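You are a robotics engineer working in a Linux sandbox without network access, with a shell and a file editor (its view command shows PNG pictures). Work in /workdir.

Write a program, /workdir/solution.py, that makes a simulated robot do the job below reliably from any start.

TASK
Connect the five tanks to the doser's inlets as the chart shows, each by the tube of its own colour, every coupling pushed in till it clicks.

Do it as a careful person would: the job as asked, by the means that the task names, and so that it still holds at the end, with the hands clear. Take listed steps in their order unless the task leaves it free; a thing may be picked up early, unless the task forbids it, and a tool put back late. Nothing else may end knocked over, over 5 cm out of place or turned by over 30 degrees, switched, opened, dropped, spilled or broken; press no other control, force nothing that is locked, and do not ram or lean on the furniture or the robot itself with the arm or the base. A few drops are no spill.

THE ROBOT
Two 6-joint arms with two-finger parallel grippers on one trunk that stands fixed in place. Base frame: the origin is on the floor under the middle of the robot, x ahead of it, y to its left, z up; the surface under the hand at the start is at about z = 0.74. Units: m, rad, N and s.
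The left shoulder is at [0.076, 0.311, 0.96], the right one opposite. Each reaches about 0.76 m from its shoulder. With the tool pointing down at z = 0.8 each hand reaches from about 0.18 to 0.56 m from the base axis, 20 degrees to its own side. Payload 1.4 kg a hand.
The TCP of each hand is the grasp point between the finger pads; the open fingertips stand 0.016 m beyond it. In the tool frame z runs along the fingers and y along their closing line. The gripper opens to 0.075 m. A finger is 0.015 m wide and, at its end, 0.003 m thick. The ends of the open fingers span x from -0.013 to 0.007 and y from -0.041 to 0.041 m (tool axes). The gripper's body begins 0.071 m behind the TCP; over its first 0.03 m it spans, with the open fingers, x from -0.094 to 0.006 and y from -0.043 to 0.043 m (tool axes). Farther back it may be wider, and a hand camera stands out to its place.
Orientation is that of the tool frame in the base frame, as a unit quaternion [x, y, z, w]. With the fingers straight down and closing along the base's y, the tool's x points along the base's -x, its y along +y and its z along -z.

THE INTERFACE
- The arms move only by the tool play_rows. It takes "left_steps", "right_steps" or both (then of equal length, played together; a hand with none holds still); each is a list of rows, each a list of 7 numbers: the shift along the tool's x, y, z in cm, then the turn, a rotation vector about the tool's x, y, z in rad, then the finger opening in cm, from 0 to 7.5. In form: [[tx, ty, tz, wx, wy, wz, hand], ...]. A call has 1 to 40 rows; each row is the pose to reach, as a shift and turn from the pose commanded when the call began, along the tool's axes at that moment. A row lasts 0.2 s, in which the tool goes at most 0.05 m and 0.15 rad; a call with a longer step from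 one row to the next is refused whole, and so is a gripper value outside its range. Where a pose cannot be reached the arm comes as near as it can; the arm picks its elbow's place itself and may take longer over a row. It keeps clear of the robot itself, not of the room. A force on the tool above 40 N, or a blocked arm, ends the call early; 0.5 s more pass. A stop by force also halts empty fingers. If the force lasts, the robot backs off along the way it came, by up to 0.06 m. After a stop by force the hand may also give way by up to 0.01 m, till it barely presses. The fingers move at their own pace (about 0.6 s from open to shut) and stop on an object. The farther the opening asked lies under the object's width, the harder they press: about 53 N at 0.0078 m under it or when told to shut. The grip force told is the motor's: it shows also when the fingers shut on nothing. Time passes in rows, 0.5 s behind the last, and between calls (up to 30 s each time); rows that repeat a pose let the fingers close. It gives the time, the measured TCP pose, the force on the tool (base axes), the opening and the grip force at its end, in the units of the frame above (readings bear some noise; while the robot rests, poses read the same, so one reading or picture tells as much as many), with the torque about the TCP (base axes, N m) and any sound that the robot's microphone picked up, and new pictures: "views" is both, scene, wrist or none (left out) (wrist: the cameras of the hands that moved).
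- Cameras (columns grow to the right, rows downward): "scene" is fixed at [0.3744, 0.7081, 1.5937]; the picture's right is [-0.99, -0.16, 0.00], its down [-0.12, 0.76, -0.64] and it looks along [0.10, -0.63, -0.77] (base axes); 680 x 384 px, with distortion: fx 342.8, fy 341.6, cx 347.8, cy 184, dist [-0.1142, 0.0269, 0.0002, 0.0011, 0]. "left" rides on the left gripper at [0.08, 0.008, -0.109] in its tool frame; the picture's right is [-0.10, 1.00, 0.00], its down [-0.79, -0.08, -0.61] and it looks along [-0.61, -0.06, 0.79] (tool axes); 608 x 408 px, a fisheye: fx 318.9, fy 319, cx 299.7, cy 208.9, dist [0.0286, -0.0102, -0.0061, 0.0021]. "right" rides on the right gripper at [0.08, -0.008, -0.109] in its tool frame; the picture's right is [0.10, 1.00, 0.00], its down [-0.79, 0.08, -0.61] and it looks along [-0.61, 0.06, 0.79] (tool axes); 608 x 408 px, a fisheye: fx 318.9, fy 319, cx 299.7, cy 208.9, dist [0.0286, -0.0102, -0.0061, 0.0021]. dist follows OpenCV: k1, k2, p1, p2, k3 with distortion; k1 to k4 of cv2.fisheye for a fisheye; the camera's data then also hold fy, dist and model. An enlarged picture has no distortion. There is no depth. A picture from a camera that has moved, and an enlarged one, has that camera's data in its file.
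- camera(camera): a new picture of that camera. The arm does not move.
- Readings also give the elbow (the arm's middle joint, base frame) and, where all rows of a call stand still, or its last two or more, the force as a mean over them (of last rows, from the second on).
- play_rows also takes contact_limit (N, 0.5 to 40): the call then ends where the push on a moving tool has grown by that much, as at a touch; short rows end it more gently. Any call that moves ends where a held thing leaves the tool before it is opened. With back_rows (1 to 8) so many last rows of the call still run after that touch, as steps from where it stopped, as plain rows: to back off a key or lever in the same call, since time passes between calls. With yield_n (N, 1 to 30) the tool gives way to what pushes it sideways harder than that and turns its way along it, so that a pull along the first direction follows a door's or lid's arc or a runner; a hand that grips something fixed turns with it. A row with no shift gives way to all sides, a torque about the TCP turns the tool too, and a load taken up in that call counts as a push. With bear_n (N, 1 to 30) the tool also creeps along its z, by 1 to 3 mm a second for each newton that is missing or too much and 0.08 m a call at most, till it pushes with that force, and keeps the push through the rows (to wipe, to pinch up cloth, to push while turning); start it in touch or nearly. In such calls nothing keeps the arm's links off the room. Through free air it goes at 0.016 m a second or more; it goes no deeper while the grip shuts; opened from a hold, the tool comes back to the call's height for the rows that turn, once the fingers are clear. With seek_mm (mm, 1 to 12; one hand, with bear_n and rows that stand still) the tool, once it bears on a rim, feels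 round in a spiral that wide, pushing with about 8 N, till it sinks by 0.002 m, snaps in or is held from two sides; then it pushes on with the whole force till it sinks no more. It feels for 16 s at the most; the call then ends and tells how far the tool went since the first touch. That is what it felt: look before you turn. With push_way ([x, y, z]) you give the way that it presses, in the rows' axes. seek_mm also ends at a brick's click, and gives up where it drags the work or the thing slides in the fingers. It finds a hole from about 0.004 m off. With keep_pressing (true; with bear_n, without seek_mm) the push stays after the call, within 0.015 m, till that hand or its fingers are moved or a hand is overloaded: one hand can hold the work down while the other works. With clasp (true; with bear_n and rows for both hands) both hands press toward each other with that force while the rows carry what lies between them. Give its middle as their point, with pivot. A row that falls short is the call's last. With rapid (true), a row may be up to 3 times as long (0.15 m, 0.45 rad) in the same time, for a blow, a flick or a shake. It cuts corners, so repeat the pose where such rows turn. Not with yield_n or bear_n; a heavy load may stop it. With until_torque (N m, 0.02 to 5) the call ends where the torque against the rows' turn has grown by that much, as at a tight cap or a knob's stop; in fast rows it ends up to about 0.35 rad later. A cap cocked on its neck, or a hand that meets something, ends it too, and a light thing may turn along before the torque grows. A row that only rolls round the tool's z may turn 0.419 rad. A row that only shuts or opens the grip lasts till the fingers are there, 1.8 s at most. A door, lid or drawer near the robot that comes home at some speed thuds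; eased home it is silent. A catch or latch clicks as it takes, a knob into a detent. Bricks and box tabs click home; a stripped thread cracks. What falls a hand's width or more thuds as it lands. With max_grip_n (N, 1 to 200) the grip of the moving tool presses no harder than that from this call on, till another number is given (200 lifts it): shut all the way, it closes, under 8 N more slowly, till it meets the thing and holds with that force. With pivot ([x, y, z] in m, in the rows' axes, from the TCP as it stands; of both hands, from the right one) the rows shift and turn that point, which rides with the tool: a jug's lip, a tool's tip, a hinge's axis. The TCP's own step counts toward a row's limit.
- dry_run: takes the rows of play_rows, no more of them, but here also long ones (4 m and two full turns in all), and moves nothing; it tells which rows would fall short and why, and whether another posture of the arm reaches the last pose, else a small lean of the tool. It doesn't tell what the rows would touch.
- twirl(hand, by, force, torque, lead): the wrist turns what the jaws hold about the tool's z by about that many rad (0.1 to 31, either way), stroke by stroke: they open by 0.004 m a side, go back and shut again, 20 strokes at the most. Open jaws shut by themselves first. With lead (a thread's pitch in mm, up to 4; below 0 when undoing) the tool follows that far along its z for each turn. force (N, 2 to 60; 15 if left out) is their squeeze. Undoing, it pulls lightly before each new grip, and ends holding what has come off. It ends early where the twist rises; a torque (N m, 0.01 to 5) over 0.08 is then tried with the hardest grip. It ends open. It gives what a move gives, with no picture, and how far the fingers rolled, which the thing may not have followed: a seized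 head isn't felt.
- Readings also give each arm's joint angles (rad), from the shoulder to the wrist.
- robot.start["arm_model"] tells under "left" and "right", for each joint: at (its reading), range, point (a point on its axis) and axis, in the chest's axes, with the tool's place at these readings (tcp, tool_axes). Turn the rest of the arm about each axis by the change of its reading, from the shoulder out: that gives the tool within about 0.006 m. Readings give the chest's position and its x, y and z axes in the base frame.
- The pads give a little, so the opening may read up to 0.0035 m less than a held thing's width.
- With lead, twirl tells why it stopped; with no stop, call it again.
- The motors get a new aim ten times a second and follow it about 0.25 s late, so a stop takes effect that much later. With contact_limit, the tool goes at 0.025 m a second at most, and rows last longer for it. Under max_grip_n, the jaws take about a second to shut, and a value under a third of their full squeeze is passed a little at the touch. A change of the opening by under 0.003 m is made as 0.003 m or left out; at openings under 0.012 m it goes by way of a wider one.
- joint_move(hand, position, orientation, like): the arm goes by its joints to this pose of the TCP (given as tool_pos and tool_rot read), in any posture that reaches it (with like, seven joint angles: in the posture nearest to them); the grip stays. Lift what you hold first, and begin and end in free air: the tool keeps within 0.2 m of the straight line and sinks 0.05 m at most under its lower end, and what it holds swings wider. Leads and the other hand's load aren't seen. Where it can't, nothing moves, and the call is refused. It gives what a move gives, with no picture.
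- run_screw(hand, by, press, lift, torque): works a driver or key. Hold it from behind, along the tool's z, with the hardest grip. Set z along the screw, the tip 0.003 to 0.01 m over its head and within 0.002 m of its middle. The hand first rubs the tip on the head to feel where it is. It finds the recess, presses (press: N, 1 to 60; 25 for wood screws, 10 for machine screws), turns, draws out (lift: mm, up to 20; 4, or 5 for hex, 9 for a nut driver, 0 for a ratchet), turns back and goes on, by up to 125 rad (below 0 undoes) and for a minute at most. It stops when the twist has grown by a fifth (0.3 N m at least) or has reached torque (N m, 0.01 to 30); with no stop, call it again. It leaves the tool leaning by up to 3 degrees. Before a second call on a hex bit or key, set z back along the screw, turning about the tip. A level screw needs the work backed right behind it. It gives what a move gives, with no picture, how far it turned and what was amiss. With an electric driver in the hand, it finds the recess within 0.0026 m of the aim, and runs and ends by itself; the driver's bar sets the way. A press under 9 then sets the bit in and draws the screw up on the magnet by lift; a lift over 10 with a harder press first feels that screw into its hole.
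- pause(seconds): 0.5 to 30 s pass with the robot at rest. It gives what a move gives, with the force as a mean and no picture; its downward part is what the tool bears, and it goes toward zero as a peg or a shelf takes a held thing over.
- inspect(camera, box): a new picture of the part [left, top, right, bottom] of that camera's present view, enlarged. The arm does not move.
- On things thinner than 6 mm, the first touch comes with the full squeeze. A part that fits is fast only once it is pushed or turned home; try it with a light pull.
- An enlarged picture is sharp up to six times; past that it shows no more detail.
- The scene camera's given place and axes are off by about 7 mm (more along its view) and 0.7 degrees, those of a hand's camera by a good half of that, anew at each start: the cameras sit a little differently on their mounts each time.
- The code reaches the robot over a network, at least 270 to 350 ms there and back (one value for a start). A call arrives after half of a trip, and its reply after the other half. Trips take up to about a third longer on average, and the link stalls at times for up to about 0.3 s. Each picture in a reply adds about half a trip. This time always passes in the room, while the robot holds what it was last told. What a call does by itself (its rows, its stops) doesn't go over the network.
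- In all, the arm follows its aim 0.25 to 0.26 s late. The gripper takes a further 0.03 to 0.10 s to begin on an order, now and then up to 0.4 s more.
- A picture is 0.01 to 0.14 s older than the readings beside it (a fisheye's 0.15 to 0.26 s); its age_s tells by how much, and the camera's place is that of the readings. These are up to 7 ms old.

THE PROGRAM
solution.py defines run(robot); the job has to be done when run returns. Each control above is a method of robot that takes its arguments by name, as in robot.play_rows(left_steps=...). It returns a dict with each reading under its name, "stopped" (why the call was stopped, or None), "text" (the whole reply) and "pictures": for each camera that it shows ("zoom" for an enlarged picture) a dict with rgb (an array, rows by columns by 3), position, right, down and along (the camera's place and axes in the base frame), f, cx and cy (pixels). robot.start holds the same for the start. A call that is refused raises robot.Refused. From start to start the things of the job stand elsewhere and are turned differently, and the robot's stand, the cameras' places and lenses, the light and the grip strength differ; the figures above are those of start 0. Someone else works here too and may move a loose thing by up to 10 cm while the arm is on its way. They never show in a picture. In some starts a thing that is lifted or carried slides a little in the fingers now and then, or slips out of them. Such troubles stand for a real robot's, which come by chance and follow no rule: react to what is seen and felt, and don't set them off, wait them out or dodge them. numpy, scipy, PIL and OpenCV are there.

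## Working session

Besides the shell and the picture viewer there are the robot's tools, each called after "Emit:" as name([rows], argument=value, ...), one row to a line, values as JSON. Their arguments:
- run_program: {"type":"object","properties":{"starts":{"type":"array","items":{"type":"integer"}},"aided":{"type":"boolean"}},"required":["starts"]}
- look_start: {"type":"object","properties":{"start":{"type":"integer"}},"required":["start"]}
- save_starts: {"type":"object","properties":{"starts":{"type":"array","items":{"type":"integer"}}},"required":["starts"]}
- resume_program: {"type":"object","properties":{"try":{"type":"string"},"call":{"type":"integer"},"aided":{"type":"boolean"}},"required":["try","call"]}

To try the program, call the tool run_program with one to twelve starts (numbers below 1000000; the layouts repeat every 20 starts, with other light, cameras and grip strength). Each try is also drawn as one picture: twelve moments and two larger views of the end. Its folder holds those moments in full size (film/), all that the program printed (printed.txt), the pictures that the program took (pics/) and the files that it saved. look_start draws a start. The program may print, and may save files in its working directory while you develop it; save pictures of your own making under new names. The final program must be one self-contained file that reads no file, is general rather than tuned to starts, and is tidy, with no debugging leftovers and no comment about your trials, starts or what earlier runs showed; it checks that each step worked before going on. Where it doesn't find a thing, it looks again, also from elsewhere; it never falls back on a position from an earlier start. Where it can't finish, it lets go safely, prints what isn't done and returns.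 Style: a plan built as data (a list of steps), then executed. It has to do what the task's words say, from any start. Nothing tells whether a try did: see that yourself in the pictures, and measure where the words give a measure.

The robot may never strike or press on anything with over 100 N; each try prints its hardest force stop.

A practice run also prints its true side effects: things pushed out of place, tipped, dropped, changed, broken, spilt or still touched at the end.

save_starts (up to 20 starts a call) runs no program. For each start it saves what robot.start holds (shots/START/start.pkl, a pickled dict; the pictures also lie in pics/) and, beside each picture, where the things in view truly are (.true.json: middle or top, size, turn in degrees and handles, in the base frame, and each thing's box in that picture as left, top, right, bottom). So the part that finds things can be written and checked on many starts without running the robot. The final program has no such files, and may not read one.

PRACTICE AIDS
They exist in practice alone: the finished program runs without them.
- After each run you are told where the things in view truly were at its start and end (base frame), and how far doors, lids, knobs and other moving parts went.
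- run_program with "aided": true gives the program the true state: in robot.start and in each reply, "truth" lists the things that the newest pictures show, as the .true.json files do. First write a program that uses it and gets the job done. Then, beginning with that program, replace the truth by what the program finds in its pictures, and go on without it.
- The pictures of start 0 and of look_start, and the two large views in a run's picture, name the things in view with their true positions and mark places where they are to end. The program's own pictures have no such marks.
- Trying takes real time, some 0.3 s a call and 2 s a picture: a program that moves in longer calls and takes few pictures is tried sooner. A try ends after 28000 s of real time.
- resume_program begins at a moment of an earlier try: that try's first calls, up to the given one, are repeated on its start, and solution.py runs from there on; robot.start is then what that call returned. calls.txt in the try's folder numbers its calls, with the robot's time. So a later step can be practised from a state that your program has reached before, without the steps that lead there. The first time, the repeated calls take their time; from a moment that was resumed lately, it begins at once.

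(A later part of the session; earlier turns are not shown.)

View /workdir/tmp/m.jpg

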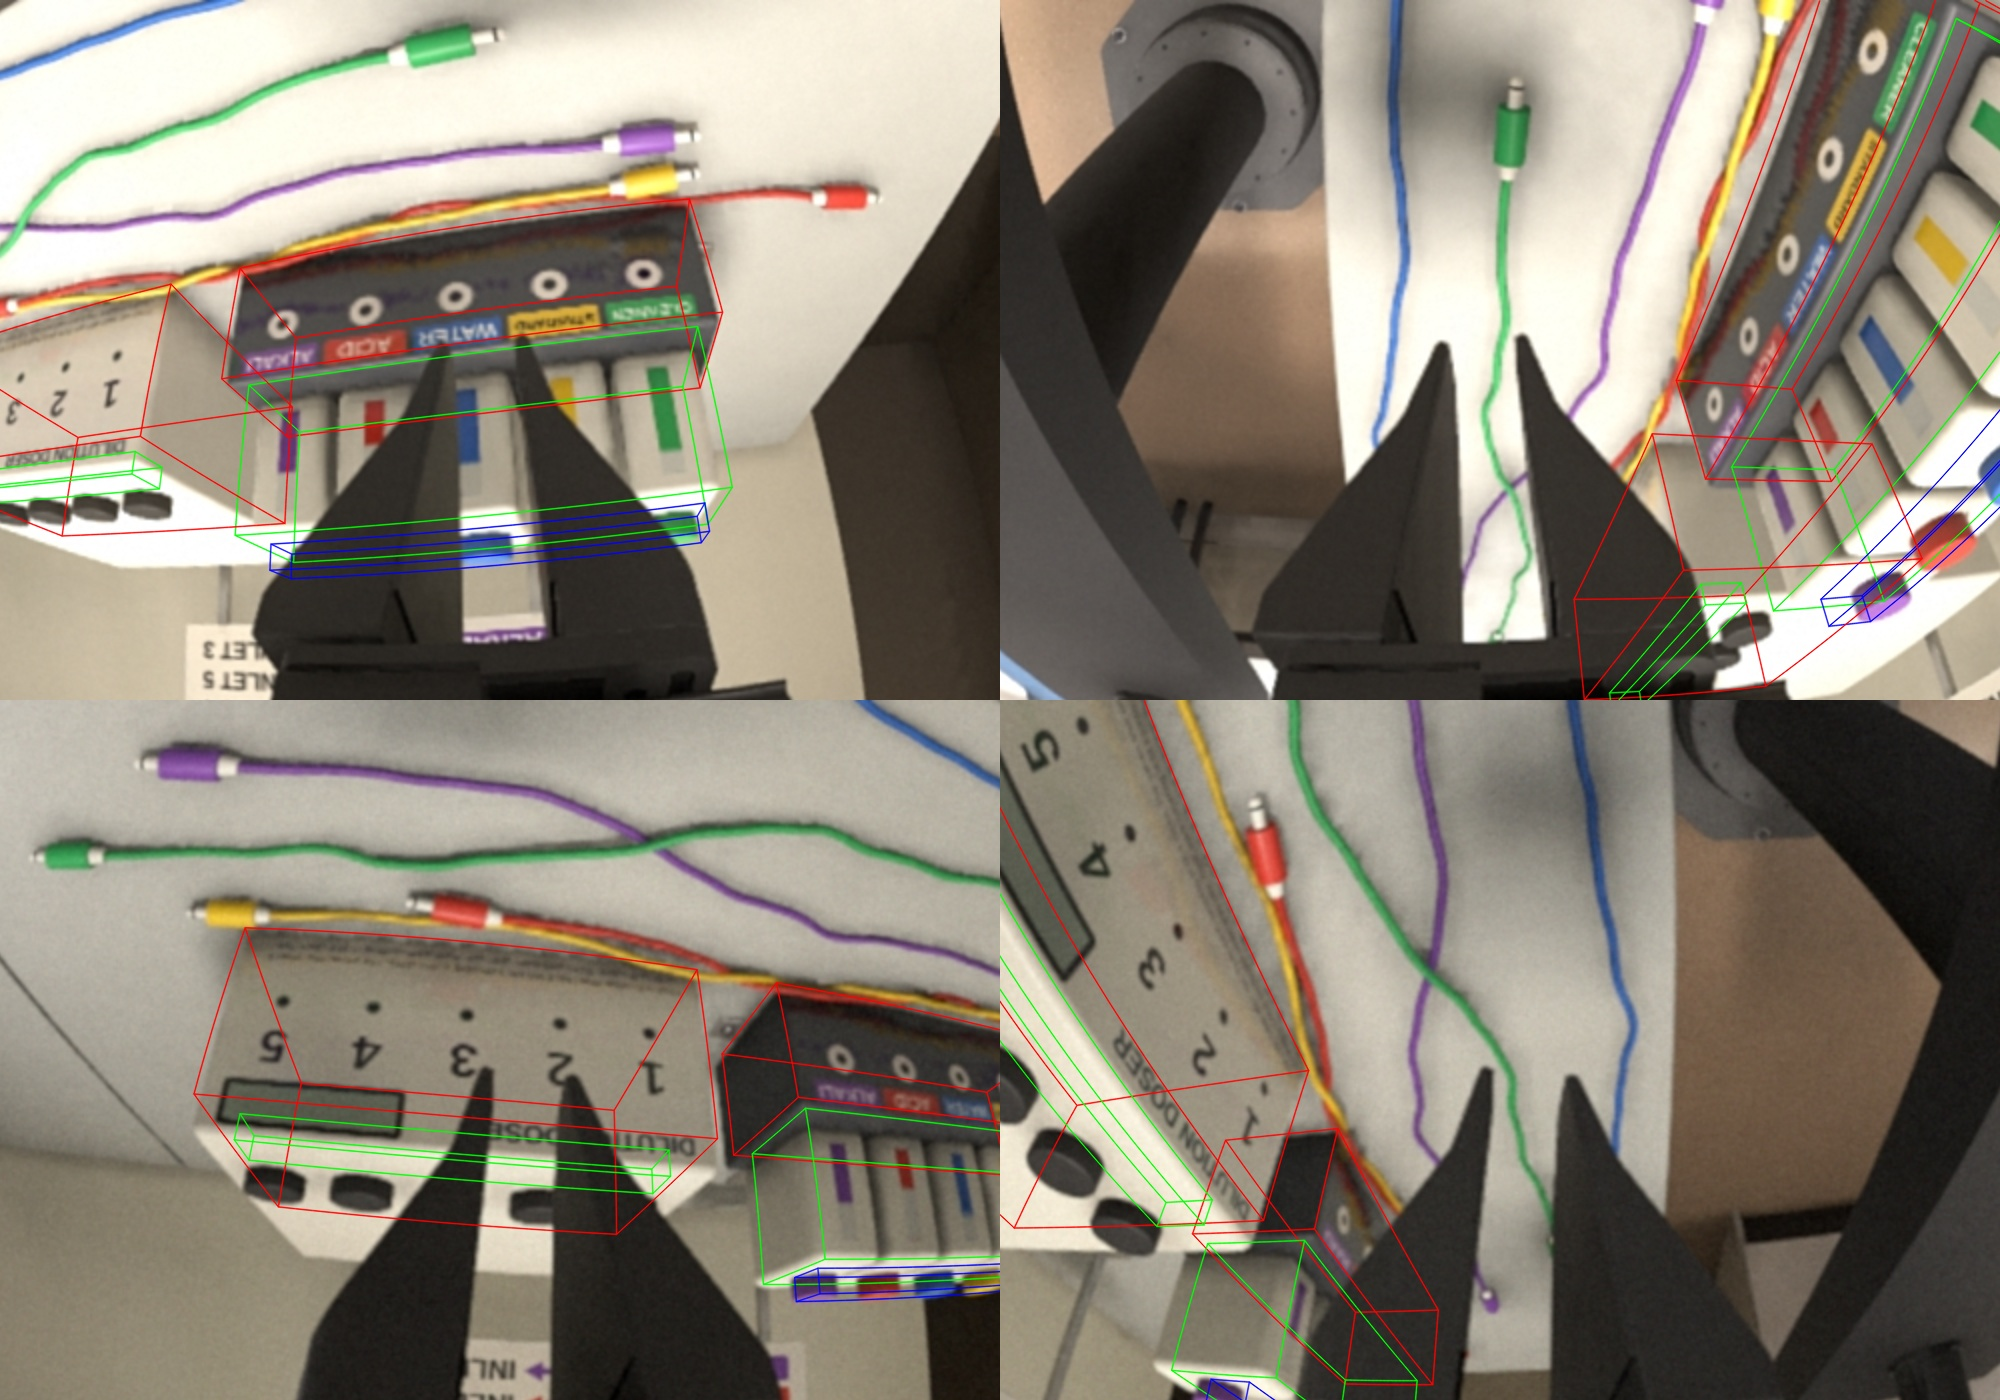

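```bash
cd /workdir; ls; ls src dev tmp runs; cat src/a_base.py
```

```text
dev
pics
runs
shots
solution.py
src
start0
tmp
dev:
e1.py
e10.py
e2.py
e3.py
e4.py
e5.py
e6.py
e7.py
e8.py
e9.py
geo.py
lib.py
lib2.py
mont.py
off.py
sil.py

runs:
002_start1
003_start0
004_start0
004_start13
004_start5
005_start0
006_start0
007_start0
008_start0
009_start0
010_start0
011_start0
012_start0
012_start1
012_start2
012_start3
012_start4
012_start5
012_start6
012_start7
012_start8
012_start9

src:
a_base.py
b_calib.py

tmp:
B.pkl
D.pkl
D2.pkl
a.jpg
a.png
b.jpg
cal.pkl
m.jpg
m_left0.jpg
m_left1.jpg
m_right0.jpg
m_right1.jpg
m_scene0.jpg
m_scene1.jpg
t1.py
t10.py
t11.py
t12.py
t13.py
t2.py
t20.py
t3.py
t4.py
t5.py
t6.py
t7.py
t8.py
t9.py
u1.py
u2.py
u3.py
"""Connects five tanks to a doser's inlets as the chart shows.

The arms are soft and their readings are off by degrees, so each one is first
calibrated on the two rows of sockets, and every grasp and every push is then
aimed with the hand's own camera. A tube is always carried by both of its ends,
because a free end springs over the edge of the table.
"""
import itertools

import cv2
import numpy as np
from scipy.ndimage import distance_transform_edt, gaussian_filter1d, map_coordinates
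from scipy.optimize import least_squares, linear_sum_assignment
from scipy.sparse import coo_matrix
from scipy.sparse.csgraph import dijkstra
from scipy.spatial.transform import Rotation

# The equipment (m).
TABLE = 0.74
SOCKET_HEIGHT = 0.05
PITCH = {"rack": 0.052, "doser": 0.050}
SLEEVE_RADIUS, SLEEVE_HALF, STEM, CONE = 0.0075, 0.014, 0.014, 0.008
TUBE_RADIUS = 0.0025
# Colour: hue, its tolerance (degrees) and the least saturation.
COLOURS = {"red": (3, 16, 0.42), "yellow": (46, 14, 0.42), "green": (135, 38, 0.30),
           "blue": (216, 24, 0.30), "purple": (283, 34, 0.26)}

# The arms, joint by joint from the shoulder out.
JOINTS = [0, 1, 3, 4, 5, 6]
STIFFNESS = np.array([80.0, 80.0, 80.0, 10.0, 10.0, 10.0])
FRICTION = np.array([0.005, 0.015, 0.014, 0.014, 0.010, 0.006])
ELBOW_UP = np.array([0.0, 0.5, 1.8, 0.7, 1.57, 0.0])
# Spread of an arm's errors: joints, base shift and tilt, camera shift and turn.
ERROR_SPREAD = np.array([0.04] * 6 + [0.008, 0.004, 0.004] + [0.005] * 2 + [0.005] * 3 + [0.007] * 3)
FINGER_END = np.array([0.003, 0.0015, 0.0145])

X, Y, Z = np.eye(3)
DEG = np.pi / 180
DOWN = np.diag([-1.0, 1.0, -1.0])


class Trouble(Exception):
    """A step did not work."""


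# ---------------------------------------------------------------- geometry

def unit(v):
    return v / (np.linalg.norm(v, axis=-1, keepdims=True) + 1e-12)


def rot(vector):
    return cv2.Rodrigues(np.asarray(vector, float))[0]


def rotvec(matrix):
    return Rotation.from_matrix(matrix).as_rotvec()


def heading(yaw):
    return np.array([np.cos(yaw), np.sin(yaw), 0.0])


def pose_of(point, yaw=0.0, tilt=0.0, lean=0.0):
    """A pose is a place and three angles: the fingers point down, tip forward
    by the tilt and sideways by the lean, and forward is the yaw's heading."""
    return np.array([*point, yaw, tilt, lean], float)


def axes_of(pose):
    return rot(Z * pose[3]) @ rot(X * pose[5]) @ rot(-Y * pose[4]) @ DOWN


def angles_of(axes):
    yaw, lean, back = Rotation.from_matrix(axes @ DOWN).as_euler("ZXY")
    return yaw, -back, lean


def placing(local, point, yaw, tilt=0.0, lean=0.0):
    """The pose that brings a point of the tool frame to a point of the room."""
    pose = pose_of(point, yaw, tilt, lean)
    pose[:3] -= axes_of(pose) @ local
    return pose


class Arm:
    """Kinematics, calibration and state of one arm."""

    def __init__(self, name, start):
        model, chest = start["arm_model"][name], np.array(start["chest position"])
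        self.name = name
        self.side = 1 if name == "left" else -1
        self.axis = unit(np.array(model["axis"])[JOINTS])
        self.point = np.array(model["point"])[JOINTS] + chest
        self.at = np.array(model["at"])[JOINTS]
        self.range = np.array(model["range"])[JOINTS]
        self.tcp = np.array(model["tcp"]) + chest
        self.tool = Rotation.from_matrix(np.array(model["tool_axes"]).T).as_matrix()
        self.error = np.zeros(len(ERROR_SPREAD))
        self.read(start)
        self.command = self.q.copy()
        self.opening = self.width
        self.held = None
        self.balance = np.ones(3, np.float32)
        self.hidden = None
        picture = start["pictures"][name]
        place, axes = self.chain(self.q)[:2]
        camera = np.array([picture["right"], picture["down"], picture["along"]]).T
        self.mount = axes.T @ (picture["position"] - place), Rotation.from_matrix(axes.T @ camera).as_matrix()
        self.lens = picture

    def read(self, reply):
        self.q = np.array(reply[self.name + "_joint angles"])[JOINTS]
        self.width = reply[self.name + "_width"]
        self.force = np.array(reply[self.name + "_contact_force"])

    def chain(self, q):
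        """The tool's place and axes and the joints' axes and points, as the robot reckons them."""
        turn, shift, axes, points = np.eye(3), np.zeros(3), [], []
        for axis, point, angle in zip(self.axis, self.point, q - self.at):
            axes.append(turn @ axis)
            points.append(turn @ point + shift)
            step = rot(axis * angle)
            shift = shift + turn @ (point - step @ point)
            turn = turn @ step
        return turn @ self.tcp + shift, turn @ self.tool, np.array(axes), np.array(points)

    def frame(self, q):
        """The same as they truly are."""
        place, tool, axes, points = self.chain(q + self.error[:6])
        tilt, foot = rot([*self.error[9:11], 0.0]), self.point[0]
        origin = foot + self.error[6:9]
        return tilt @ (place - foot) + origin, tilt @ tool, axes @ tilt.T, (points - foot) @ tilt.T + origin

    def pose(self, q=None):
        place, tool = self.frame(self.q if q is None else q)[:2]
        return pose_of(place, *angles_of(tool))

    def locate(self, local):
        place, tool = self.frame(self.q)[:2]
        return place + tool @ local

    def jacobian(self, q, point):
        axes, points = self.frame(q)[2:]
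        return np.c_[np.cross(axes, point - points), axes].T

    def solve(self, pose, seed=None):
        """The joint readings at a pose, or None if it is out of reach."""
        goal = axes_of(pose)
        if seed is None:
            bearing = np.arctan2(*(pose[:3] - self.point[0])[1::-1])
            seed = ELBOW_UP + [-bearing, 0, 0, 0, 0, pose[3] - bearing]
        q = np.array(seed)
        for _ in range(30):
            place, tool, axes, points = self.frame(q)
            miss = np.r_[pose[:3] - place, rotvec(goal @ tool.T)]
            if np.abs(miss).max() < 1e-5:
                return q
            slope = np.c_[np.cross(axes, place - points), axes].T
            q = q + np.clip(np.linalg.solve(slope.T @ slope + 1e-6 * np.eye(6), slope.T @ miss), -0.4, 0.4)
        return None

    def reaches(self, pose, margin=0.04):
        q = self.solve(pose)
        return q is not None and np.all((q > self.range[:, 0] + margin) & (q < self.range[:, 1] - margin)) and q[2] > 0.4


class View:
    """A picture of a hand's camera, placed by the arm's calibration."""

    def __init__(self, arm, picture):
        self.arm, self.q, self.width = arm, arm.q.copy(), arm.width
        self.raw = picture["rgb"]
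        self.focal = np.array([picture["f"], picture.get("fy", picture["f"])])
        self.centre = np.array([picture["cx"], picture["cy"]])
        self.fisheye = np.array(picture["dist"]) if picture.get("model") == "fisheye" else None
        self.place()

    def place(self):
        self.tcp, self.tool = self.arm.frame(self.q)[:2]
        self.eye = self.tcp + self.tool @ (self.arm.mount[0] + self.arm.error[11:14])
        self.axes = self.tool @ rot(self.arm.error[14:17]) @ self.arm.mount[1]

    @property
    def rgb(self):
        return self.raw * self.arm.balance

    def bend(self, angle):
        return 1 + np.polyval([*self.fisheye[::-1], 0], angle ** 2)

    def project(self, points):
        local = (points - self.eye) @ self.axes
        if self.fisheye is None:
            return local[..., :2] / local[..., 2:] * self.focal + self.centre
        off = np.hypot(local[..., 0], local[..., 1]) + 1e-12
        angle = np.minimum(np.arctan2(off, local[..., 2]), 1.4)
        return local[..., :2] * (angle * self.bend(angle) / off)[..., None] * self.focal + self.centre

    def rays(self, pixels):
        flat = (np.asarray(pixels, float) - self.centre) / self.focal
        if self.fisheye is None:
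            return unit(np.concatenate([flat, np.ones_like(flat[..., :1])], -1)) @ self.axes.T
        angle = off = np.linalg.norm(flat, axis=-1, keepdims=True) + 1e-12
        for _ in range(8):
            angle = off / self.bend(angle)
        return np.concatenate([flat * np.sin(angle) / off, np.cos(angle)], -1) @ self.axes.T

    def sample(self, points, image=None, outside=0):
        """The picture's values at a grid of points of the room."""
        pixels = self.project(points).astype(np.float32)
        return cv2.remap(self.rgb if image is None else image, pixels[..., 0], pixels[..., 1],
                         cv2.INTER_LINEAR, borderValue=outside)


def grid(origin, down, across, rows, columns):
    return origin + np.multiply.outer(rows, down)[:, None] + np.multiply.outer(columns, across)[None]


def colour_labels(rgb):
    """For each pixel the number of its tube colour, or -1."""
    hue, saturation, value = cv2.split(cv2.cvtColor(rgb.astype(np.float32) / 255, cv2.COLOR_RGB2HSV))
    labels = np.full(hue.shape, -1)
    for number, (middle, tolerance, least) in enumerate(COLOURS.values()):
        labels[(np.abs((hue - middle + 180) % 360 - 180) < tolerance) & (saturation > least) & (value > 0.16)] = number
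    return labels


def disc(diameter):
    return cv2.getStructuringElement(cv2.MORPH_ELLIPSE, (diameter, diameter))
```

```bash
cd /workdir; cat src/b_calib.py; cat tmp/u1.py
```

```text
# ------------------------------------------------------------- calibration

class Row:
    """Five sockets on a level line, counted from the left as the robot faces them."""

    def __init__(self, kind, middle):
        self.kind = kind
        self.values = np.array([*middle, 0.0])

    @property
    def middle(self):
        return self.values[:3]

    @property
    def yaw(self):
        return self.values[3]

    @property
    def inward(self):
        return heading(self.yaw)

    @property
    def leftward(self):
        return heading(self.yaw + np.pi / 2)

    @property
    def sockets(self):
        return self.middle + np.outer(2 - np.arange(5), self.leftward) * PITCH[self.kind]


def dark_spots(view):
    """The middles of small round spots that are darker than all around them."""
    grey = cv2.GaussianBlur(view.rgb.mean(2), (0, 0), 0.6)
    spots = []
    for size in (9, 15, 23):
        depth = 1 - grey / (cv2.morphologyEx(grey, cv2.MORPH_CLOSE, disc(size)) + 1)
        count, labels, stats, _ = cv2.connectedComponentsWithStats((depth > 0.28).astype(np.uint8))
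        for k in range(1, count):
            left, top, wide, high, area = stats[k]
            if not 8 < area < 300:
                continue
            pixels = np.argwhere(labels[top:top + high, left:left + wide] == k) + [top, left]
            spread = np.linalg.eigvalsh(np.cov(pixels.T, bias=True) + np.eye(2) / 12)
            if area > 0.95 * 4 * np.pi * np.sqrt(spread.prod()) and spread[0] > 0.25 * spread[1]:
                spot = np.average(pixels, 0, depth[tuple(pixels.T)] - 0.2)[::-1]
                if all(np.linalg.norm(spot - other) > 3 for other in spots):
                    spots.append(spot)
    return np.array(spots).reshape(-1, 2)


def label_colours(view, sockets):
    """The share of each colour in the label over each socket."""
    shares = []
    for socket in sockets:
        patch = view.sample(grid(socket, Z, Y, np.linspace(0.012, 0.024, 12), np.linspace(-0.016, 0.016, 24)))
        shares.append(np.bincount(colour_labels(patch).ravel() + 1, minlength=6)[1:] / patch[..., 0].size)
    return np.array(shares)


def socket_rows(view, spots):
    """Rows of five evenly spaced holes: their kind, places and pixels."""
    rays, found = view.rays(spots), []
    for first, last in itertools.permutations(range(len(spots)), 2):
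        if rays[first, 1] - rays[last, 1] < 0.2:
            continue
        in_line = np.flatnonzero(np.abs(rays @ unit(np.cross(rays[first], rays[last]))) < 0.004)
        for middle in in_line if len(in_line) >= 5 else ():
            share = np.linalg.lstsq(rays[[first, last]].T, rays[middle], rcond=None)[0]
            if share.min() < 0.1:
                continue
            ends = rays[[first, last]] * share[:, None]
            ends *= 4 * np.mean(list(PITCH.values())) / np.linalg.norm(ends[0] - ends[1])
            places = view.eye + np.linspace(*ends, 5)
            apart = np.linalg.norm(view.project(places)[:, None] - spots, axis=2)
            square = np.abs(ends[0] - ends[1])[[0, 2]].max() < 0.05
            if apart.min(1).max() < 1.0 and square and abs(places[2, 2] - TABLE - SOCKET_HEIGHT) < 0.045:
                kind = "rack" if (label_colours(view, places).max(1) > 0.2).sum() >= 3 else "doser"
                found.append((kind, places, spots[apart.argmin(1)]))
    return found


def learn_hand(arm, views):
    """Sets the camera's white balance and the mask of the open hand; gives the pixels of the finger ends."""
    pixels = views[0].raw[20:140, 150:450].reshape(-1, 3)
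    grey = np.median(pixels[pixels.sum(1) > np.median(pixels.sum(1))], 0)
    arm.balance = (grey.mean() / grey).astype(np.float32)
    brightest = np.max([view.raw.mean(2) / np.percentile(view.raw, 85) for view in views], 0).astype(np.float32)
    view, ends = views[0], []
    arm.hidden = cv2.dilate((brightest < 0.6).astype(np.float32), disc(7))
    for side in (-1, 1):
        guess = view.project(view.tcp + view.tool @ finger_end(side, view.width))
        steps = np.arange(-36, 36, 0.25, dtype=np.float32)
        across, down = np.meshgrid(steps + np.float32(guess[0]), steps + np.float32(guess[1]))
        patch = cv2.remap(brightest, across, down, cv2.INTER_LINEAR)
        dark = patch < (np.percentile(patch, 3) + np.median(patch)) / 2
        _, labels, stats, _ = cv2.connectedComponentsWithStats(dark.astype(np.uint8))
        finger = labels == 1 + stats[1:, 4].argmax()
        end = finger & (down < down[finger].min() + 4)
        ends.append([across[end].mean(), down[end].mean()])
    return np.array(ends)


def finger_end(side, width):
    return (FINGER_END + [0, width / 2, 0]) * [1, side, 1]


def adjust(arms, rows, sightings, fingers):
    """Fits both arms' errors and both rows' places to all sightings; gives the typical miss in pixels."""
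    size = len(ERROR_SPREAD)

    def misses(values):
        for k, arm in enumerate(arms):
            arm.error = values[k * size:(k + 1) * size]
        for row, part in zip(rows.values(), values[2 * size:].reshape(-1, 4)):
            row.values = part
        seen = []
        for view, row, numbers, pixels in sightings:
            view.place()
            seen.append(view.project(row.sockets[numbers]) - pixels)
        for view, pixels in fingers:
            view.place()
            ends = np.array([finger_end(side, view.width) for side in (-1, 1)])
            seen.append(2 * (view.project(view.tcp + ends @ view.tool.T) - pixels))
        seen = np.concatenate(seen).ravel() / 0.6
        expected = [arm.error / ERROR_SPREAD for arm in arms]
        expected += [[(row.middle[2] - TABLE - SOCKET_HEIGHT) / 0.0005, row.yaw / 0.02] for row in rows.values()]
        return np.r_[np.sign(seen) * np.sqrt(2 * (np.hypot(1, seen) - 1)), np.concatenate(expected)]

    first = np.concatenate([arm.error for arm in arms] + [row.values for row in rows.values()])
    fit = least_squares(misses, first, method="lm", x_scale=0.01, ftol=1e-4, max_nfev=1500)
    return 0.6 * np.median(np.abs(misses(fit.x)[:-2 * size - 4]))


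def calibrate(arms, views, found):
    """Calibrates the arms from views with open hands; found lists the whole rows seen in them."""
    rows = {kind: Row(kind, np.median([places[2] for _, k, places, _ in found if k == kind], 0)) for kind in PITCH}
    sightings = [(view, rows[kind], np.arange(5), pixels) for view, kind, places, pixels in found
                 if np.linalg.norm(places[2] - rows[kind].middle) < 0.08]
    fingers = []
    for arm in arms:
        own = [view for view in views if view.arm is arm]
        fingers.append((own[0], learn_hand(arm, own)))
    miss = adjust(arms, rows, sightings, fingers)
    spots = [dark_spots(view) for view in views]
    for within in (6, 3):
        sightings = []
        for (view, seen), row in itertools.product(zip(views, spots), rows.values()):
            view.place()
            apart = np.linalg.norm(view.project(row.sockets)[:, None] - seen, axis=2)
            numbers = np.flatnonzero(apart.min(1, initial=within) < within)
            if len(numbers) >= 2:
                sightings.append((view, row, numbers, seen[apart[numbers].argmin(1)]))
        miss = adjust(arms, rows, sightings, fingers)
    for view in views:
        view.place()
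    return rows, miss
import pickle,sys,time
exec(open('src/a_base.py').read()+open('src/b_calib.py').read())
np.set_printoptions(precision=1,suppress=True,linewidth=220)
def load(run):
    L=pickle.load(open(f'runs/{run}/log.pkl','rb')); arms=[Arm(h,L[0][2]) for h in('left','right')]; views=[]
    for n,kw,r in L:
        if n=='inspect': continue
        for a in arms:
            a.read(r)
            if a.name in r['pictures']: views.append(View(a,r['pictures'][a.name]))
    return L,arms,views
if __name__=='__main__':
  _lh=learn_hand
  def learn_hand(arm,own): return _lh(arm,[v for v in own if v.width>0.07])
  out={}
  for s in map(int,sys.argv[1:]):
    t=time.time(); L,arms,views=load(f'012_start{s}')
    views=views[2:]+views[:2]
    if s==0: print(arms[0].solve(pose_of([.35,.4,.9],1.2,.3)),arms[0].solve(pose_of([.35,.2,.9],-1.2,.3)))
    found=[(v,*f) for v in views[:-2] for f in socket_rows(v,dark_spots(v))]
    print(s,' '.join(f'{v.arm.name[0]}{views.index(v)//2}{k[0]}' for v,k,p,u in found))
    rows,miss=calibrate(arms,views,found)
    print('  miss %.2f'%miss,[r.values*[1000,1000,1000,57.3] for r in rows.values()],'%.0fs'%(time.time()-t))
    for a in arms: print('  ',a.error*np.r_[[57.3]*6,[1000]*3,57.3,57.3,[1000]*3,[57.3]*3])
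    out[s]=([a.error for a in arms],{k:r.values for k,r in rows.items()},[a.balance for a in arms])
  pickle.dump(out,open('tmp/cal.pkl','wb'))
```

```bash
cd /workdir; cat dev/lib.py; cat dev/lib2.py; cat dev/sil.py
```

```text
import numpy as np, cv2, pickle, json
from scipy.spatial.transform import Rotation as Rot

def rot(v): return Rot.from_rotvec(v).as_matrix()
def rotvec(R): return Rot.from_matrix(R).as_rotvec()
DOWN = np.diag([-1., 1., -1.])
def tool_rot(yaw, tilt):
    return rot([0, 0, np.radians(yaw)]) @ rot([0, -np.radians(tilt), 0]) @ DOWN

class Dev:
    def __init__(s, robot):
        s.robot = robot; s.last = robot.start; s.log = [('start', {}, robot.start)]
        s.cmd = {h: s.pose(h) for h in ('left', 'right')}
        s.grip = {h: robot.start[h + '_width'] * 100 for h in ('left', 'right')}
    def call(s, name, **kw):
        r = getattr(s.robot, name)(**kw)
        if 'left_tool_pos' in r: s.last = r
        s.log.append((name, kw, r))
        return r
    def save(s):
        pickle.dump(s.log, open('log.pkl', 'wb'))
    def pose(s, h):
        return np.array(s.last[h + '_tool_pos']), Rot.from_quat(s.last[h + '_tool_rot']).as_matrix()
    def move(s, goals, step=0.04, turn=0.13, hold=0, grip=None, **kw):
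        n = 1
        for h, (p, R) in goals.items():
            p0, R0 = s.cmd[h]
            n = max(n, int(np.ceil(max(np.linalg.norm(p - p0) / step, np.linalg.norm(rotvec(R0.T @ R)) / turn))))
        for h, (p, R) in goals.items():
            p0, R0 = s.cmd[h]
            if grip is not None: s.grip[h] = grip
            d = R0.T @ (np.array(p) - p0) * 100; w = rotvec(R0.T @ R)
            kw[h + '_steps'] = [[*map(float, d * min(1, k / n)), *map(float, w * min(1, k / n)), float(min(7.5, s.grip[h]))] for k in range(1, n + 1 + hold)]
            s.cmd[h] = (np.array(p, float), R)
        return s.call('play_rows', **kw)
import numpy as np, cv2, pickle
from scipy.spatial.transform import Rotation as Rot
from scipy.optimize import least_squares
def rot(v): return Rot.from_rotvec(v).as_matrix()
def rotvec(R): return Rot.from_matrix(R).as_rotvec()
class Cam:
    def __init__(s,p):
        s.p=np.array(p['position'],float); R=np.array([p['right'],p['down'],p['along']],float).T
        u,_,vt=np.linalg.svd(R); s.R=u@vt
        s.f=np.array([p['f'],p.get('fy',p['f'])]); s.c=np.array([p['cx'],p['cy']]); s.model=p.get('model'); s.d=np.array(p.get('dist',[])); s.rgb=p.get('rgb')
    def proj_c(s,X):
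        if s.model=='fisheye':
            r=np.hypot(X[...,0],X[...,1])+1e-12; t=np.arctan2(r,X[...,2]); t2=t*t; k=s.d
            return X[...,:2]*(t*(1+t2*(k[0]+t2*(k[1]+t2*(k[2]+t2*k[3]))))/r)[...,None]*s.f+s.c
        x=X[...,:2]/X[...,2:]
        if s.model=='radial':
            r2=(x*x).sum(-1,keepdims=True); x=x*(1+s.d[0]*r2+s.d[1]*r2*r2)
        return x*s.f+s.c
    def proj(s,X): return s.proj_c((np.asarray(X)-s.p)@s.R)
    def ray_c(s,uv):
        x=(np.asarray(uv,float)-s.c)/s.f
        if s.model=='fisheye':
            r=np.linalg.norm(x,axis=-1)+1e-12; t=r.copy(); k=s.d
            for _ in range(8):
                t2=t*t; t=r/(1+t2*(k[0]+t2*(k[1]+t2*(k[2]+t2*k[3]))))
            return np.concatenate([x*(np.sin(t)/r)[...,None],np.cos(t)[...,None]],-1)
        if s.model=='radial':
            x0=x
            for _ in range(10):
                r2=(x*x).sum(-1,keepdims=True); x=x0/(1+s.d[0]*r2+s.d[1]*r2*r2)
        v=np.concatenate([x,np.ones_like(x[...,:1])],-1); return v/np.linalg.norm(v,axis=-1,keepdims=True)
    def ray(s,uv): return s.ray_c(uv)@s.R.T
def fk(m,q,chest=(0,0,0.96)):
    R=np.eye(3);t=np.zeros(3);ax=[];pt=[]
    for i in range(7):
        a=np.array(m['axis'][i]);p=np.array(m['point'][i])
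        if not a.any(): ax.append(a);pt.append(R@p+t+chest);continue
        a=a/np.linalg.norm(a); ax.append(R@a);pt.append(R@p+t+chest)
        Q=rot(a*(q[i]-m['at'][i])); t=t+R@(p-Q@p); R=R@Q
    return R@m['tcp']+t+chest,R@np.array(m['tool_axes']).T,np.array(ax),np.array(pt)
def ik(m,p,R,q):
    q=np.array(q,float)
    for _ in range(30):
        p1,R1,ax,pt=fk(m,q); e=np.r_[p-p1,rotvec(R@R1.T)]
        if np.abs(e).max()<1e-6: break
        J=np.c_[np.cross(ax,p1-pt),ax].T
        q+=np.clip(np.linalg.lstsq(J,e,rcond=None)[0],-.3,.3)
    return q
import numpy as np, cv2, pickle, json
from scipy.spatial.transform import Rotation as Rot

def rot(v): return Rot.from_rotvec(v).as_matrix()
def rotvec(R): return Rot.from_matrix(R).as_rotvec()
DOWN = np.diag([-1., 1., -1.])
def tool_rot(yaw, tilt):
    return rot([0, 0, np.radians(yaw)]) @ rot([0, -np.radians(tilt), 0]) @ DOWN

class Dev:
    def __init__(s, robot):
        s.robot = robot; s.last = robot.start; s.log = [('start', {}, robot.start)]
        s.cmd = {h: s.pose(h) for h in ('left', 'right')}
        s.grip = {h: robot.start[h + '_width'] * 100 for h in ('left', 'right')}
    def call(s, name, **kw):
        r = getattr(s.robot, name)(**kw)
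        if 'left_tool_pos' in r: s.last = r
        s.log.append((name, kw, r))
        return r
    def save(s):
        pickle.dump(s.log, open('log.pkl', 'wb'))
    def pose(s, h):
        return np.array(s.last[h + '_tool_pos']), Rot.from_quat(s.last[h + '_tool_rot']).as_matrix()
    def move(s, goals, step=0.04, turn=0.13, hold=0, grip=None, **kw):
        n = 1
        for h, (p, R) in goals.items():
            p0, R0 = s.cmd[h]
            n = max(n, int(np.ceil(max(np.linalg.norm(p - p0) / step, np.linalg.norm(rotvec(R0.T @ R)) / turn))))
        for h, (p, R) in goals.items():
            p0, R0 = s.cmd[h]
            if grip is not None: s.grip[h] = grip
            d = R0.T @ (np.array(p) - p0) * 100; w = rotvec(R0.T @ R)
            kw[h + '_steps'] = [[*map(float, d * min(1, k / n)), *map(float, w * min(1, k / n)), float(min(7.5, s.grip[h]))] for k in range(1, n + 1 + hold)]
            s.cmd[h] = (np.array(p, float), R)
        return s.call('play_rows', **kw)
np.set_printoptions(precision=1,suppress=True,linewidth=200)
class Dev2(Dev):
    off={'left':np.radians([-0.2,-1.6,0,1.9,-3.2,-0.8,-0.8]),'right':np.radians([0,-0.1,0,0.8,-2.3,-0.4,2.7])}
    def __init__(s,robot):
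        super().__init__(robot); s.M=robot.start.get('arm_model') or pickle.load(open('/workdir/shots/0/start.pkl','rb'))['arm_model']
    def q(s,h): return np.array(s.last[h+'_joint angles'])
    def true(s,h): return fk(s.M[h],s.q(h)+s.off[h])[:2]
    def toread(s,h,p,R):
        q=ik(s.M[h],np.array(p),R,s.q(h)); return fk(s.M[h],q-s.off[h])[:2]
    def go(s,h,p,R,**kw): return s.move({h:s.toread(h,p,R)},**kw)
    def fine(s,h,p,R,n=3,**kw):
        qt=ik(s.M[h],np.array(p),R,s.q(h))-s.off[h]; band=np.array([5,13,0,12,12,9,5])/1000
        for k in range(n):
            q=s.q(h); qc=ik(s.M[h],*s.cmd[h],q); e=qt-q; lag=qc-q
            new=np.where(np.abs(e)<0.0015,qc,qt+np.sign(e)*np.maximum(lag*np.sign(e),band*0.8))
            s.move({h:fk(s.M[h],new)[:2]},hold=1,**(kw if k==n-1 else {}))
            print('  fine',(s.true(h)[0]-p)*1000,(s.q(h)-qt)*1000)
    def rep(s,tag,h,col=None):
        r=s.last; p,R=s.true(h)
        print(tag,r['clock'],'p',p*1000,'F',r[h+'_contact_force'],'w',r[h+'_width'],r[h+'_finger_force'],'stop',r['stopped'],[l for l in r['text'].split('\n') if not l.startswith(('left','right','chest','clock'))])
        if col: print('    ',[(t['centre'],t['yaw'],t['tilt'],t['foot_top_z']) for t in r.get('truth',[]) if t['name']==col+' coupling'])
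from geo import *
from scipy.ndimage import map_coordinates
HUE={'red':5,'yellow':46,'green':132,'blue':218,'purple':285}
def unit(v): return v/np.linalg.norm(v,axis=-1,keepdims=True)
def chroma(rgb,colour):
    f=rgb.astype(np.float32); r,g,b=f[...,0],f[...,1],f[...,2]
    return {'red':r-1.0*np.maximum(g,b)-np.abs(g-b),'yellow':np.minimum(r,1.3*g)-b,'green':g-np.maximum(r,b),'blue':np.minimum(b-r,2.5*(g-r)+8),'purple':np.minimum(1.5*(r-g),b-g)}[colour]
RAD,HALF,FIL=0.0075,0.014,0.0008
def outline(eye,c,u,n=48):
    e1=unit(np.cross(u,[0.01,0.02,1]));e2=np.cross(u,e1); a=np.arange(n)*2*np.pi/n
    N=np.outer(np.cos(a),e1)+np.outer(np.sin(a),e2); X=[];M=[];S=[]
    for sg in (-1,1):
        P=c+sg*(HALF-FIL)*u+(RAD-FIL)*N; v=P-eye
        keep=((N*v).sum(1)<0)!=(sg*(v@u)<0)
        m=unit(np.cross(np.cross(u,N),v)); m*=np.sign((m*(N+sg*u)).sum(1))[:,None]
        X.append((P+FIL*m)[keep]);M.append(m[keep]);S.append(np.full(keep.sum(),sg*(HALF-FIL)))
    w=eye-c; w=w-u*(w@u); D=np.linalg.norm(w); w=w/D
    if D>RAD*1.5:
        s=np.linspace(-HALF+0.002,HALF-0.002,n//4)
        for sg in(-1,1):
            m=w*RAD/D+sg*np.cross(u,w)*np.sqrt(1-(RAD/D)**2)
            X.append(c+np.outer(s,u)+RAD*m);M.append(np.tile(m,(len(s),1)));S.append(s)
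    X,M,S=np.vstack(X),np.vstack(M),np.concatenate(S)
    ray=unit(X-eye); far=np.linalg.norm(X-eye,axis=1); keep=np.ones(len(X),bool)
    for s,r in ((.015,.0035),(.018,.0035),(.022,.0035),(.026,.0035),(-.015,.005),(-.018,.0048),(-.022,.0042),(-.026,.004),(-.031,.004)):
        v=c+s*u-eye; t=ray@v; keep&=~((np.linalg.norm(v-t[:,None]*ray,axis=1)<r)&(t<far+0.001))
    return X[keep],M[keep],S[keep]
def fit_sleeve(cam,colour,c,u,prior,reach=(0.004,0.0025,0.0015,0.001,0.0007),dbg=None):
    K=cv2.GaussianBlur(chroma(cam.rgb,colour),(0,0),0.8)
    for rng in reach:
        X,M,S=outline(cam.p,c,u); px=np.linalg.norm(c-cam.p)/cam.f[0]; rng=max(rng,2.5*px)
        t=np.arange(-rng,rng+1e-9,max(px/2,rng/25)); P=X[:,None]+t[None,:,None]*M[:,None]; uv=cam.proj(P)
        v=map_coordinates(K,[uv[...,1],uv[...,0]],order=1,mode='nearest'); g=v[:,:-2]-v[:,2:]; g=np.maximum(g,0)
        j=(g*np.exp(-0.5*(t[1:-1]/rng)**2)).argmax(1); i=np.arange(len(j)); jj=np.clip(j,1,g.shape[1]-2)
        a,b,d=g[i,jj-1],g[i,jj],g[i,jj+1]; off=np.clip((a-d)/(2*np.minimum(a-2*b+d,-1e-6)),-1,1)
        E=X+(t[jj+1]+off*(t[1]-t[0]))[:,None]*M; ray=unit(E-cam.p); m=unit(M-ray*(M*ray).sum(1)[:,None])
        w=np.clip(b/(np.percentile(b,75)+1e-6),0,1)*(j==jj); sig=max(0.5*px,0.0001,rng/8)
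        e1=unit(np.cross(u,[0,0,1]));e2=np.cross(u,e1)
        def res(x):
            c1=c+x[:3]; u1=unit(u+x[3]*e1+x[4]*e2); um=m@u1
            return (m@(c1-cam.p)+S*um+(RAD-FIL)*np.sqrt(1-um**2)+FIL)/sig,prior(c1,u1)
        x=np.zeros(5)
        for _ in range(6):
            r,pr=res(x); f0=np.r_[r,pr]; J=np.array([(np.concatenate(res(x+1e-6*e))-f0)/1e-6 for e in np.eye(5)]).T
            W=np.r_[w*0.5/np.sqrt(1+(r/1.5)**2),np.ones(len(pr))]
            x-=np.linalg.lstsq(J*W[:,None],f0*W,rcond=None)[0]
        r,_=res(x); c=c+x[:3]; u=unit(u+x[3]*e1+x[4]*e2)
    good=(np.abs(r)<2.5)&(w>0.25)
    if dbg is not None:
        for q,k in zip(cam.proj(E),good): cv2.circle(dbg,tuple((q*16).astype(int)),16,(0,255,0) if k else (255,0,0),-1,cv2.LINE_AA,4)
    return c,u,good.mean(),cam.proj(E),m,S,good
```

```bash
cd /workdir; cat dev/e9.py; cat dev/e10.py; cat tmp/u2.py; cat dev/mont.py
```

```text
KP=np.array([80,80,1e9,80,10,10,10.])
def run(robot):
    d = Dev2(robot); h='left'; d.grip[h]=0; M=d.M[h]; R=tool_rot(0,47)
    def cpl():
        t=[t for t in d.last['truth'] if t['name']=='purple coupling' and t['centre'][1]>0][0]; return np.array(t['centre']),t
    def rep(t):
        r=d.last; p,R=d.true(h); c,tt=cpl()
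        print(t,r['clock'],'c',c*1000,tt['yaw'],tt['tilt'],'p',p*1000,'tilt',np.degrees(np.arccos(-R[2,2])).round(1),'F',r[h+'_contact_force'],r.get(h+'_mean force'),'lag',(ik(M,*d.cmd[h],d.q(h))-d.q(h))*1000,[l[:70] for l in r['text'].split('\n') if not l.startswith(('left_','right','chest','clock','left joints','stops so'))])
        if r['stopped']: d.cmd[h]=d.pose(h)
    d.call('play_rows',left_steps=[[0]*7],views='wrist'); rep('begin')
    L=pickle.load(open('/workdir/runs/009_start0/log.pkl','rb'))
    r=L[0][2]; p=np.array(r['left_tool_pos']);Rc=Rot.from_quat(r['left_tool_rot']).as_matrix()
    for n,kw,r in L[1:26]:
        if 'left_steps' not in kw: continue
        s=kw['left_steps'][-1]; p=p+Rc@s[:3]/100; Rc=Rc@rot(s[3:6])
        if r['stopped']: p=np.array(r['left_tool_pos']);Rc=Rot.from_quat(r['left_tool_rot']).as_matrix()
    d.cmd[h]=(p,Rc)
    q0=d.q(h); qc=ik(M,*d.cmd[h],q0); p,Rt,ax,pt=fk(M,q0+d.off[h]); tip=cpl()[0]+[0.025,0,0]
    Jv=np.cross(ax,tip-pt).T; Jw=ax.T; J=np.r_[Jv,Jw]
    adv=np.linalg.lstsq(J,[1,0,0,0,0,0],rcond=None)[0]
    def pose(F,s,Fz=0): return fk(M,qc+adv*s+Jv.T@[F,0,-Fz]/KP)[:2]
    def play(poses,**kw):
        p0,R0=d.cmd[h]; d.cmd[h]=poses[-1]
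        d.call('play_rows',left_steps=[[*map(float,R0.T@(p-p0)*100),*map(float,rotvec(R0.T@R)),0.] for p,R in poses],views='wrist',**kw)
    play([pose(F,s) for F,s in ((0.7,0.002),(1.5,0.005),(2.5,0.008),(3.5,0.012),(5,0.014),(7,0.014),(9,0.014),(9,0.014))]); rep('enter')
    play([pose(F,0.016) for F in (13,18,23,27,27,22,17,12,7,2,0)]); rep('thrust')
    play([pose(F,0.016) for F in (0,0)]); rep('rest')
    for top in (16,18,20,24,28):
        Fs=list(np.linspace(0,top,8)[1:])+[top]*8
        Rm=d.cmd[h][1]
        play([pose(F,0.016) for F in Fs]); rep(f'plain {top}')
        if d.last['stopped']: break
        play([pose(F,0.016) for F in Fs[6::-1]+[0]]); rep('rest')
    play([pose(0,0.016)]*2); rep('rest')
    Fs=list(np.linspace(0,26,7)[1:])+[26]*8
    play([pose(F,0.016) for F in Fs],bear_n=24,push_way=[float(v) for v in d.cmd[h][1].T@[1,0,0]]); rep('bear')
    d.save()
def run(robot):
    d = Dev(robot)
    V=[((0.30,0.50,1.0,0,0),(0.30,-0.35,1.0,0,0)),((0.30,0.25,1.0,0,0),(0.30,-0.10,1.0,0,0)),((0.34,0.25,0.93,0,30),(0.34,-0.10,0.93,0,30)),
       ((0.36,0.32,0.84,0,47),(0.36,-0.12,0.84,0,47)),((0.36,0.12,0.86,-10,42),(0.36,-0.25,0.86,10,42)),((0.35,0.40,0.93,80,10),(0.35,-0.25,0.93,-80,10)),
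       ((0.35,0.33,0.93,0,10),(0.35,-0.18,0.93,0,10)),((0.35,0.25,0.93,-75,10),(0.35,-0.12,0.93,75,10)),((0.40,0.25,1.02,0,60),(0.40,-0.10,1.02,0,60))]
    for i,v in enumerate(V):
        d.move({h:(np.array(w[:3]),tool_rot(*w[3:])) for h,w in zip(('left','right'),v)},views='wrist',hold=2)
        if i==0:
            for h in d.cmd: d.call('inspect',camera=h,box=[190,90,410,230])
            d.move(dict(d.cmd),grip=1.5,hold=5,views='wrist')
            for h in d.cmd: d.call('inspect',camera=h,box=[250,120,350,220])
        if i==3:
            for h in d.cmd: d.call('inspect',camera=h,box=[140,20,460,180])
    d.save()
exec(open('tmp/u1.py').read().split("if __name__")[0])
C=pickle.load(open('tmp/cal.pkl','rb')); ims=[]
for s in map(int,sys.argv[1:]):
    L,arms,views=load(f'012_start{s}')
    for a,e,b in zip(arms,C[s][0],C[s][2]): a.error=e; a.balance=b
    for v in views: v.place()
    rk=C[s][1]['rack']
    P=grid(np.array([rk[0]+0.02,rk[1]+0.36,0.744]),-X,-Y,np.arange(270)*0.001,np.arange(1000)*0.001)
    best=np.zeros(P.shape[:2]); im=np.zeros(P.shape,np.float32)
    for v in views[2:4]+views[6:8]+views[16:18]:
        uv=v.project(P); w=1/np.linalg.norm(P-v.eye,axis=2)*(uv[...,1]>2)*(uv[...,0]>2)*(uv[...,0]<606)*np.where((uv[...,1]<160)|(np.abs(uv[...,0]-300)>170),1,0.01)
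        im[w>best]=v.sample(P)[w>best]; best=np.maximum(w,best)
    im=np.clip(im*1.15,0,255).astype(np.uint8); cv2.putText(im,str(s),(5,260),0,1,(255,0,0),2); ims.append(im[...,::-1])
n=len(ims)//2
cv2.imwrite('tmp/m.jpg',np.hstack([np.vstack(ims[:n]),np.vstack(ims[n:])]))
import sys,cv2,numpy as np
out,cols,scale=sys.argv[1],int(sys.argv[2]),float(sys.argv[3])
ims=[]
for f in sys.argv[4:]:
    im=cv2.imread(f); im=cv2.resize(im,None,fx=scale,fy=scale,interpolation=cv2.INTER_CUBIC if scale>1 else cv2.INTER_AREA)
    cv2.putText(im,f.split('/')[-1][:-4],(5,18),0,0.55,(0,0,255),1); ims.append(im)
H=max(i.shape[0] for i in ims);W=max(i.shape[1] for i in ims)
ims=[np.pad(i,((0,H-i.shape[0]),(0,W-i.shape[1]),(0,0))) for i in ims]
while len(ims)%cols: ims.append(ims[0]*0)
cv2.imwrite(out,np.vstack([np.hstack(ims[r:r+cols]) for r in range(0,len(ims),cols)]))
```

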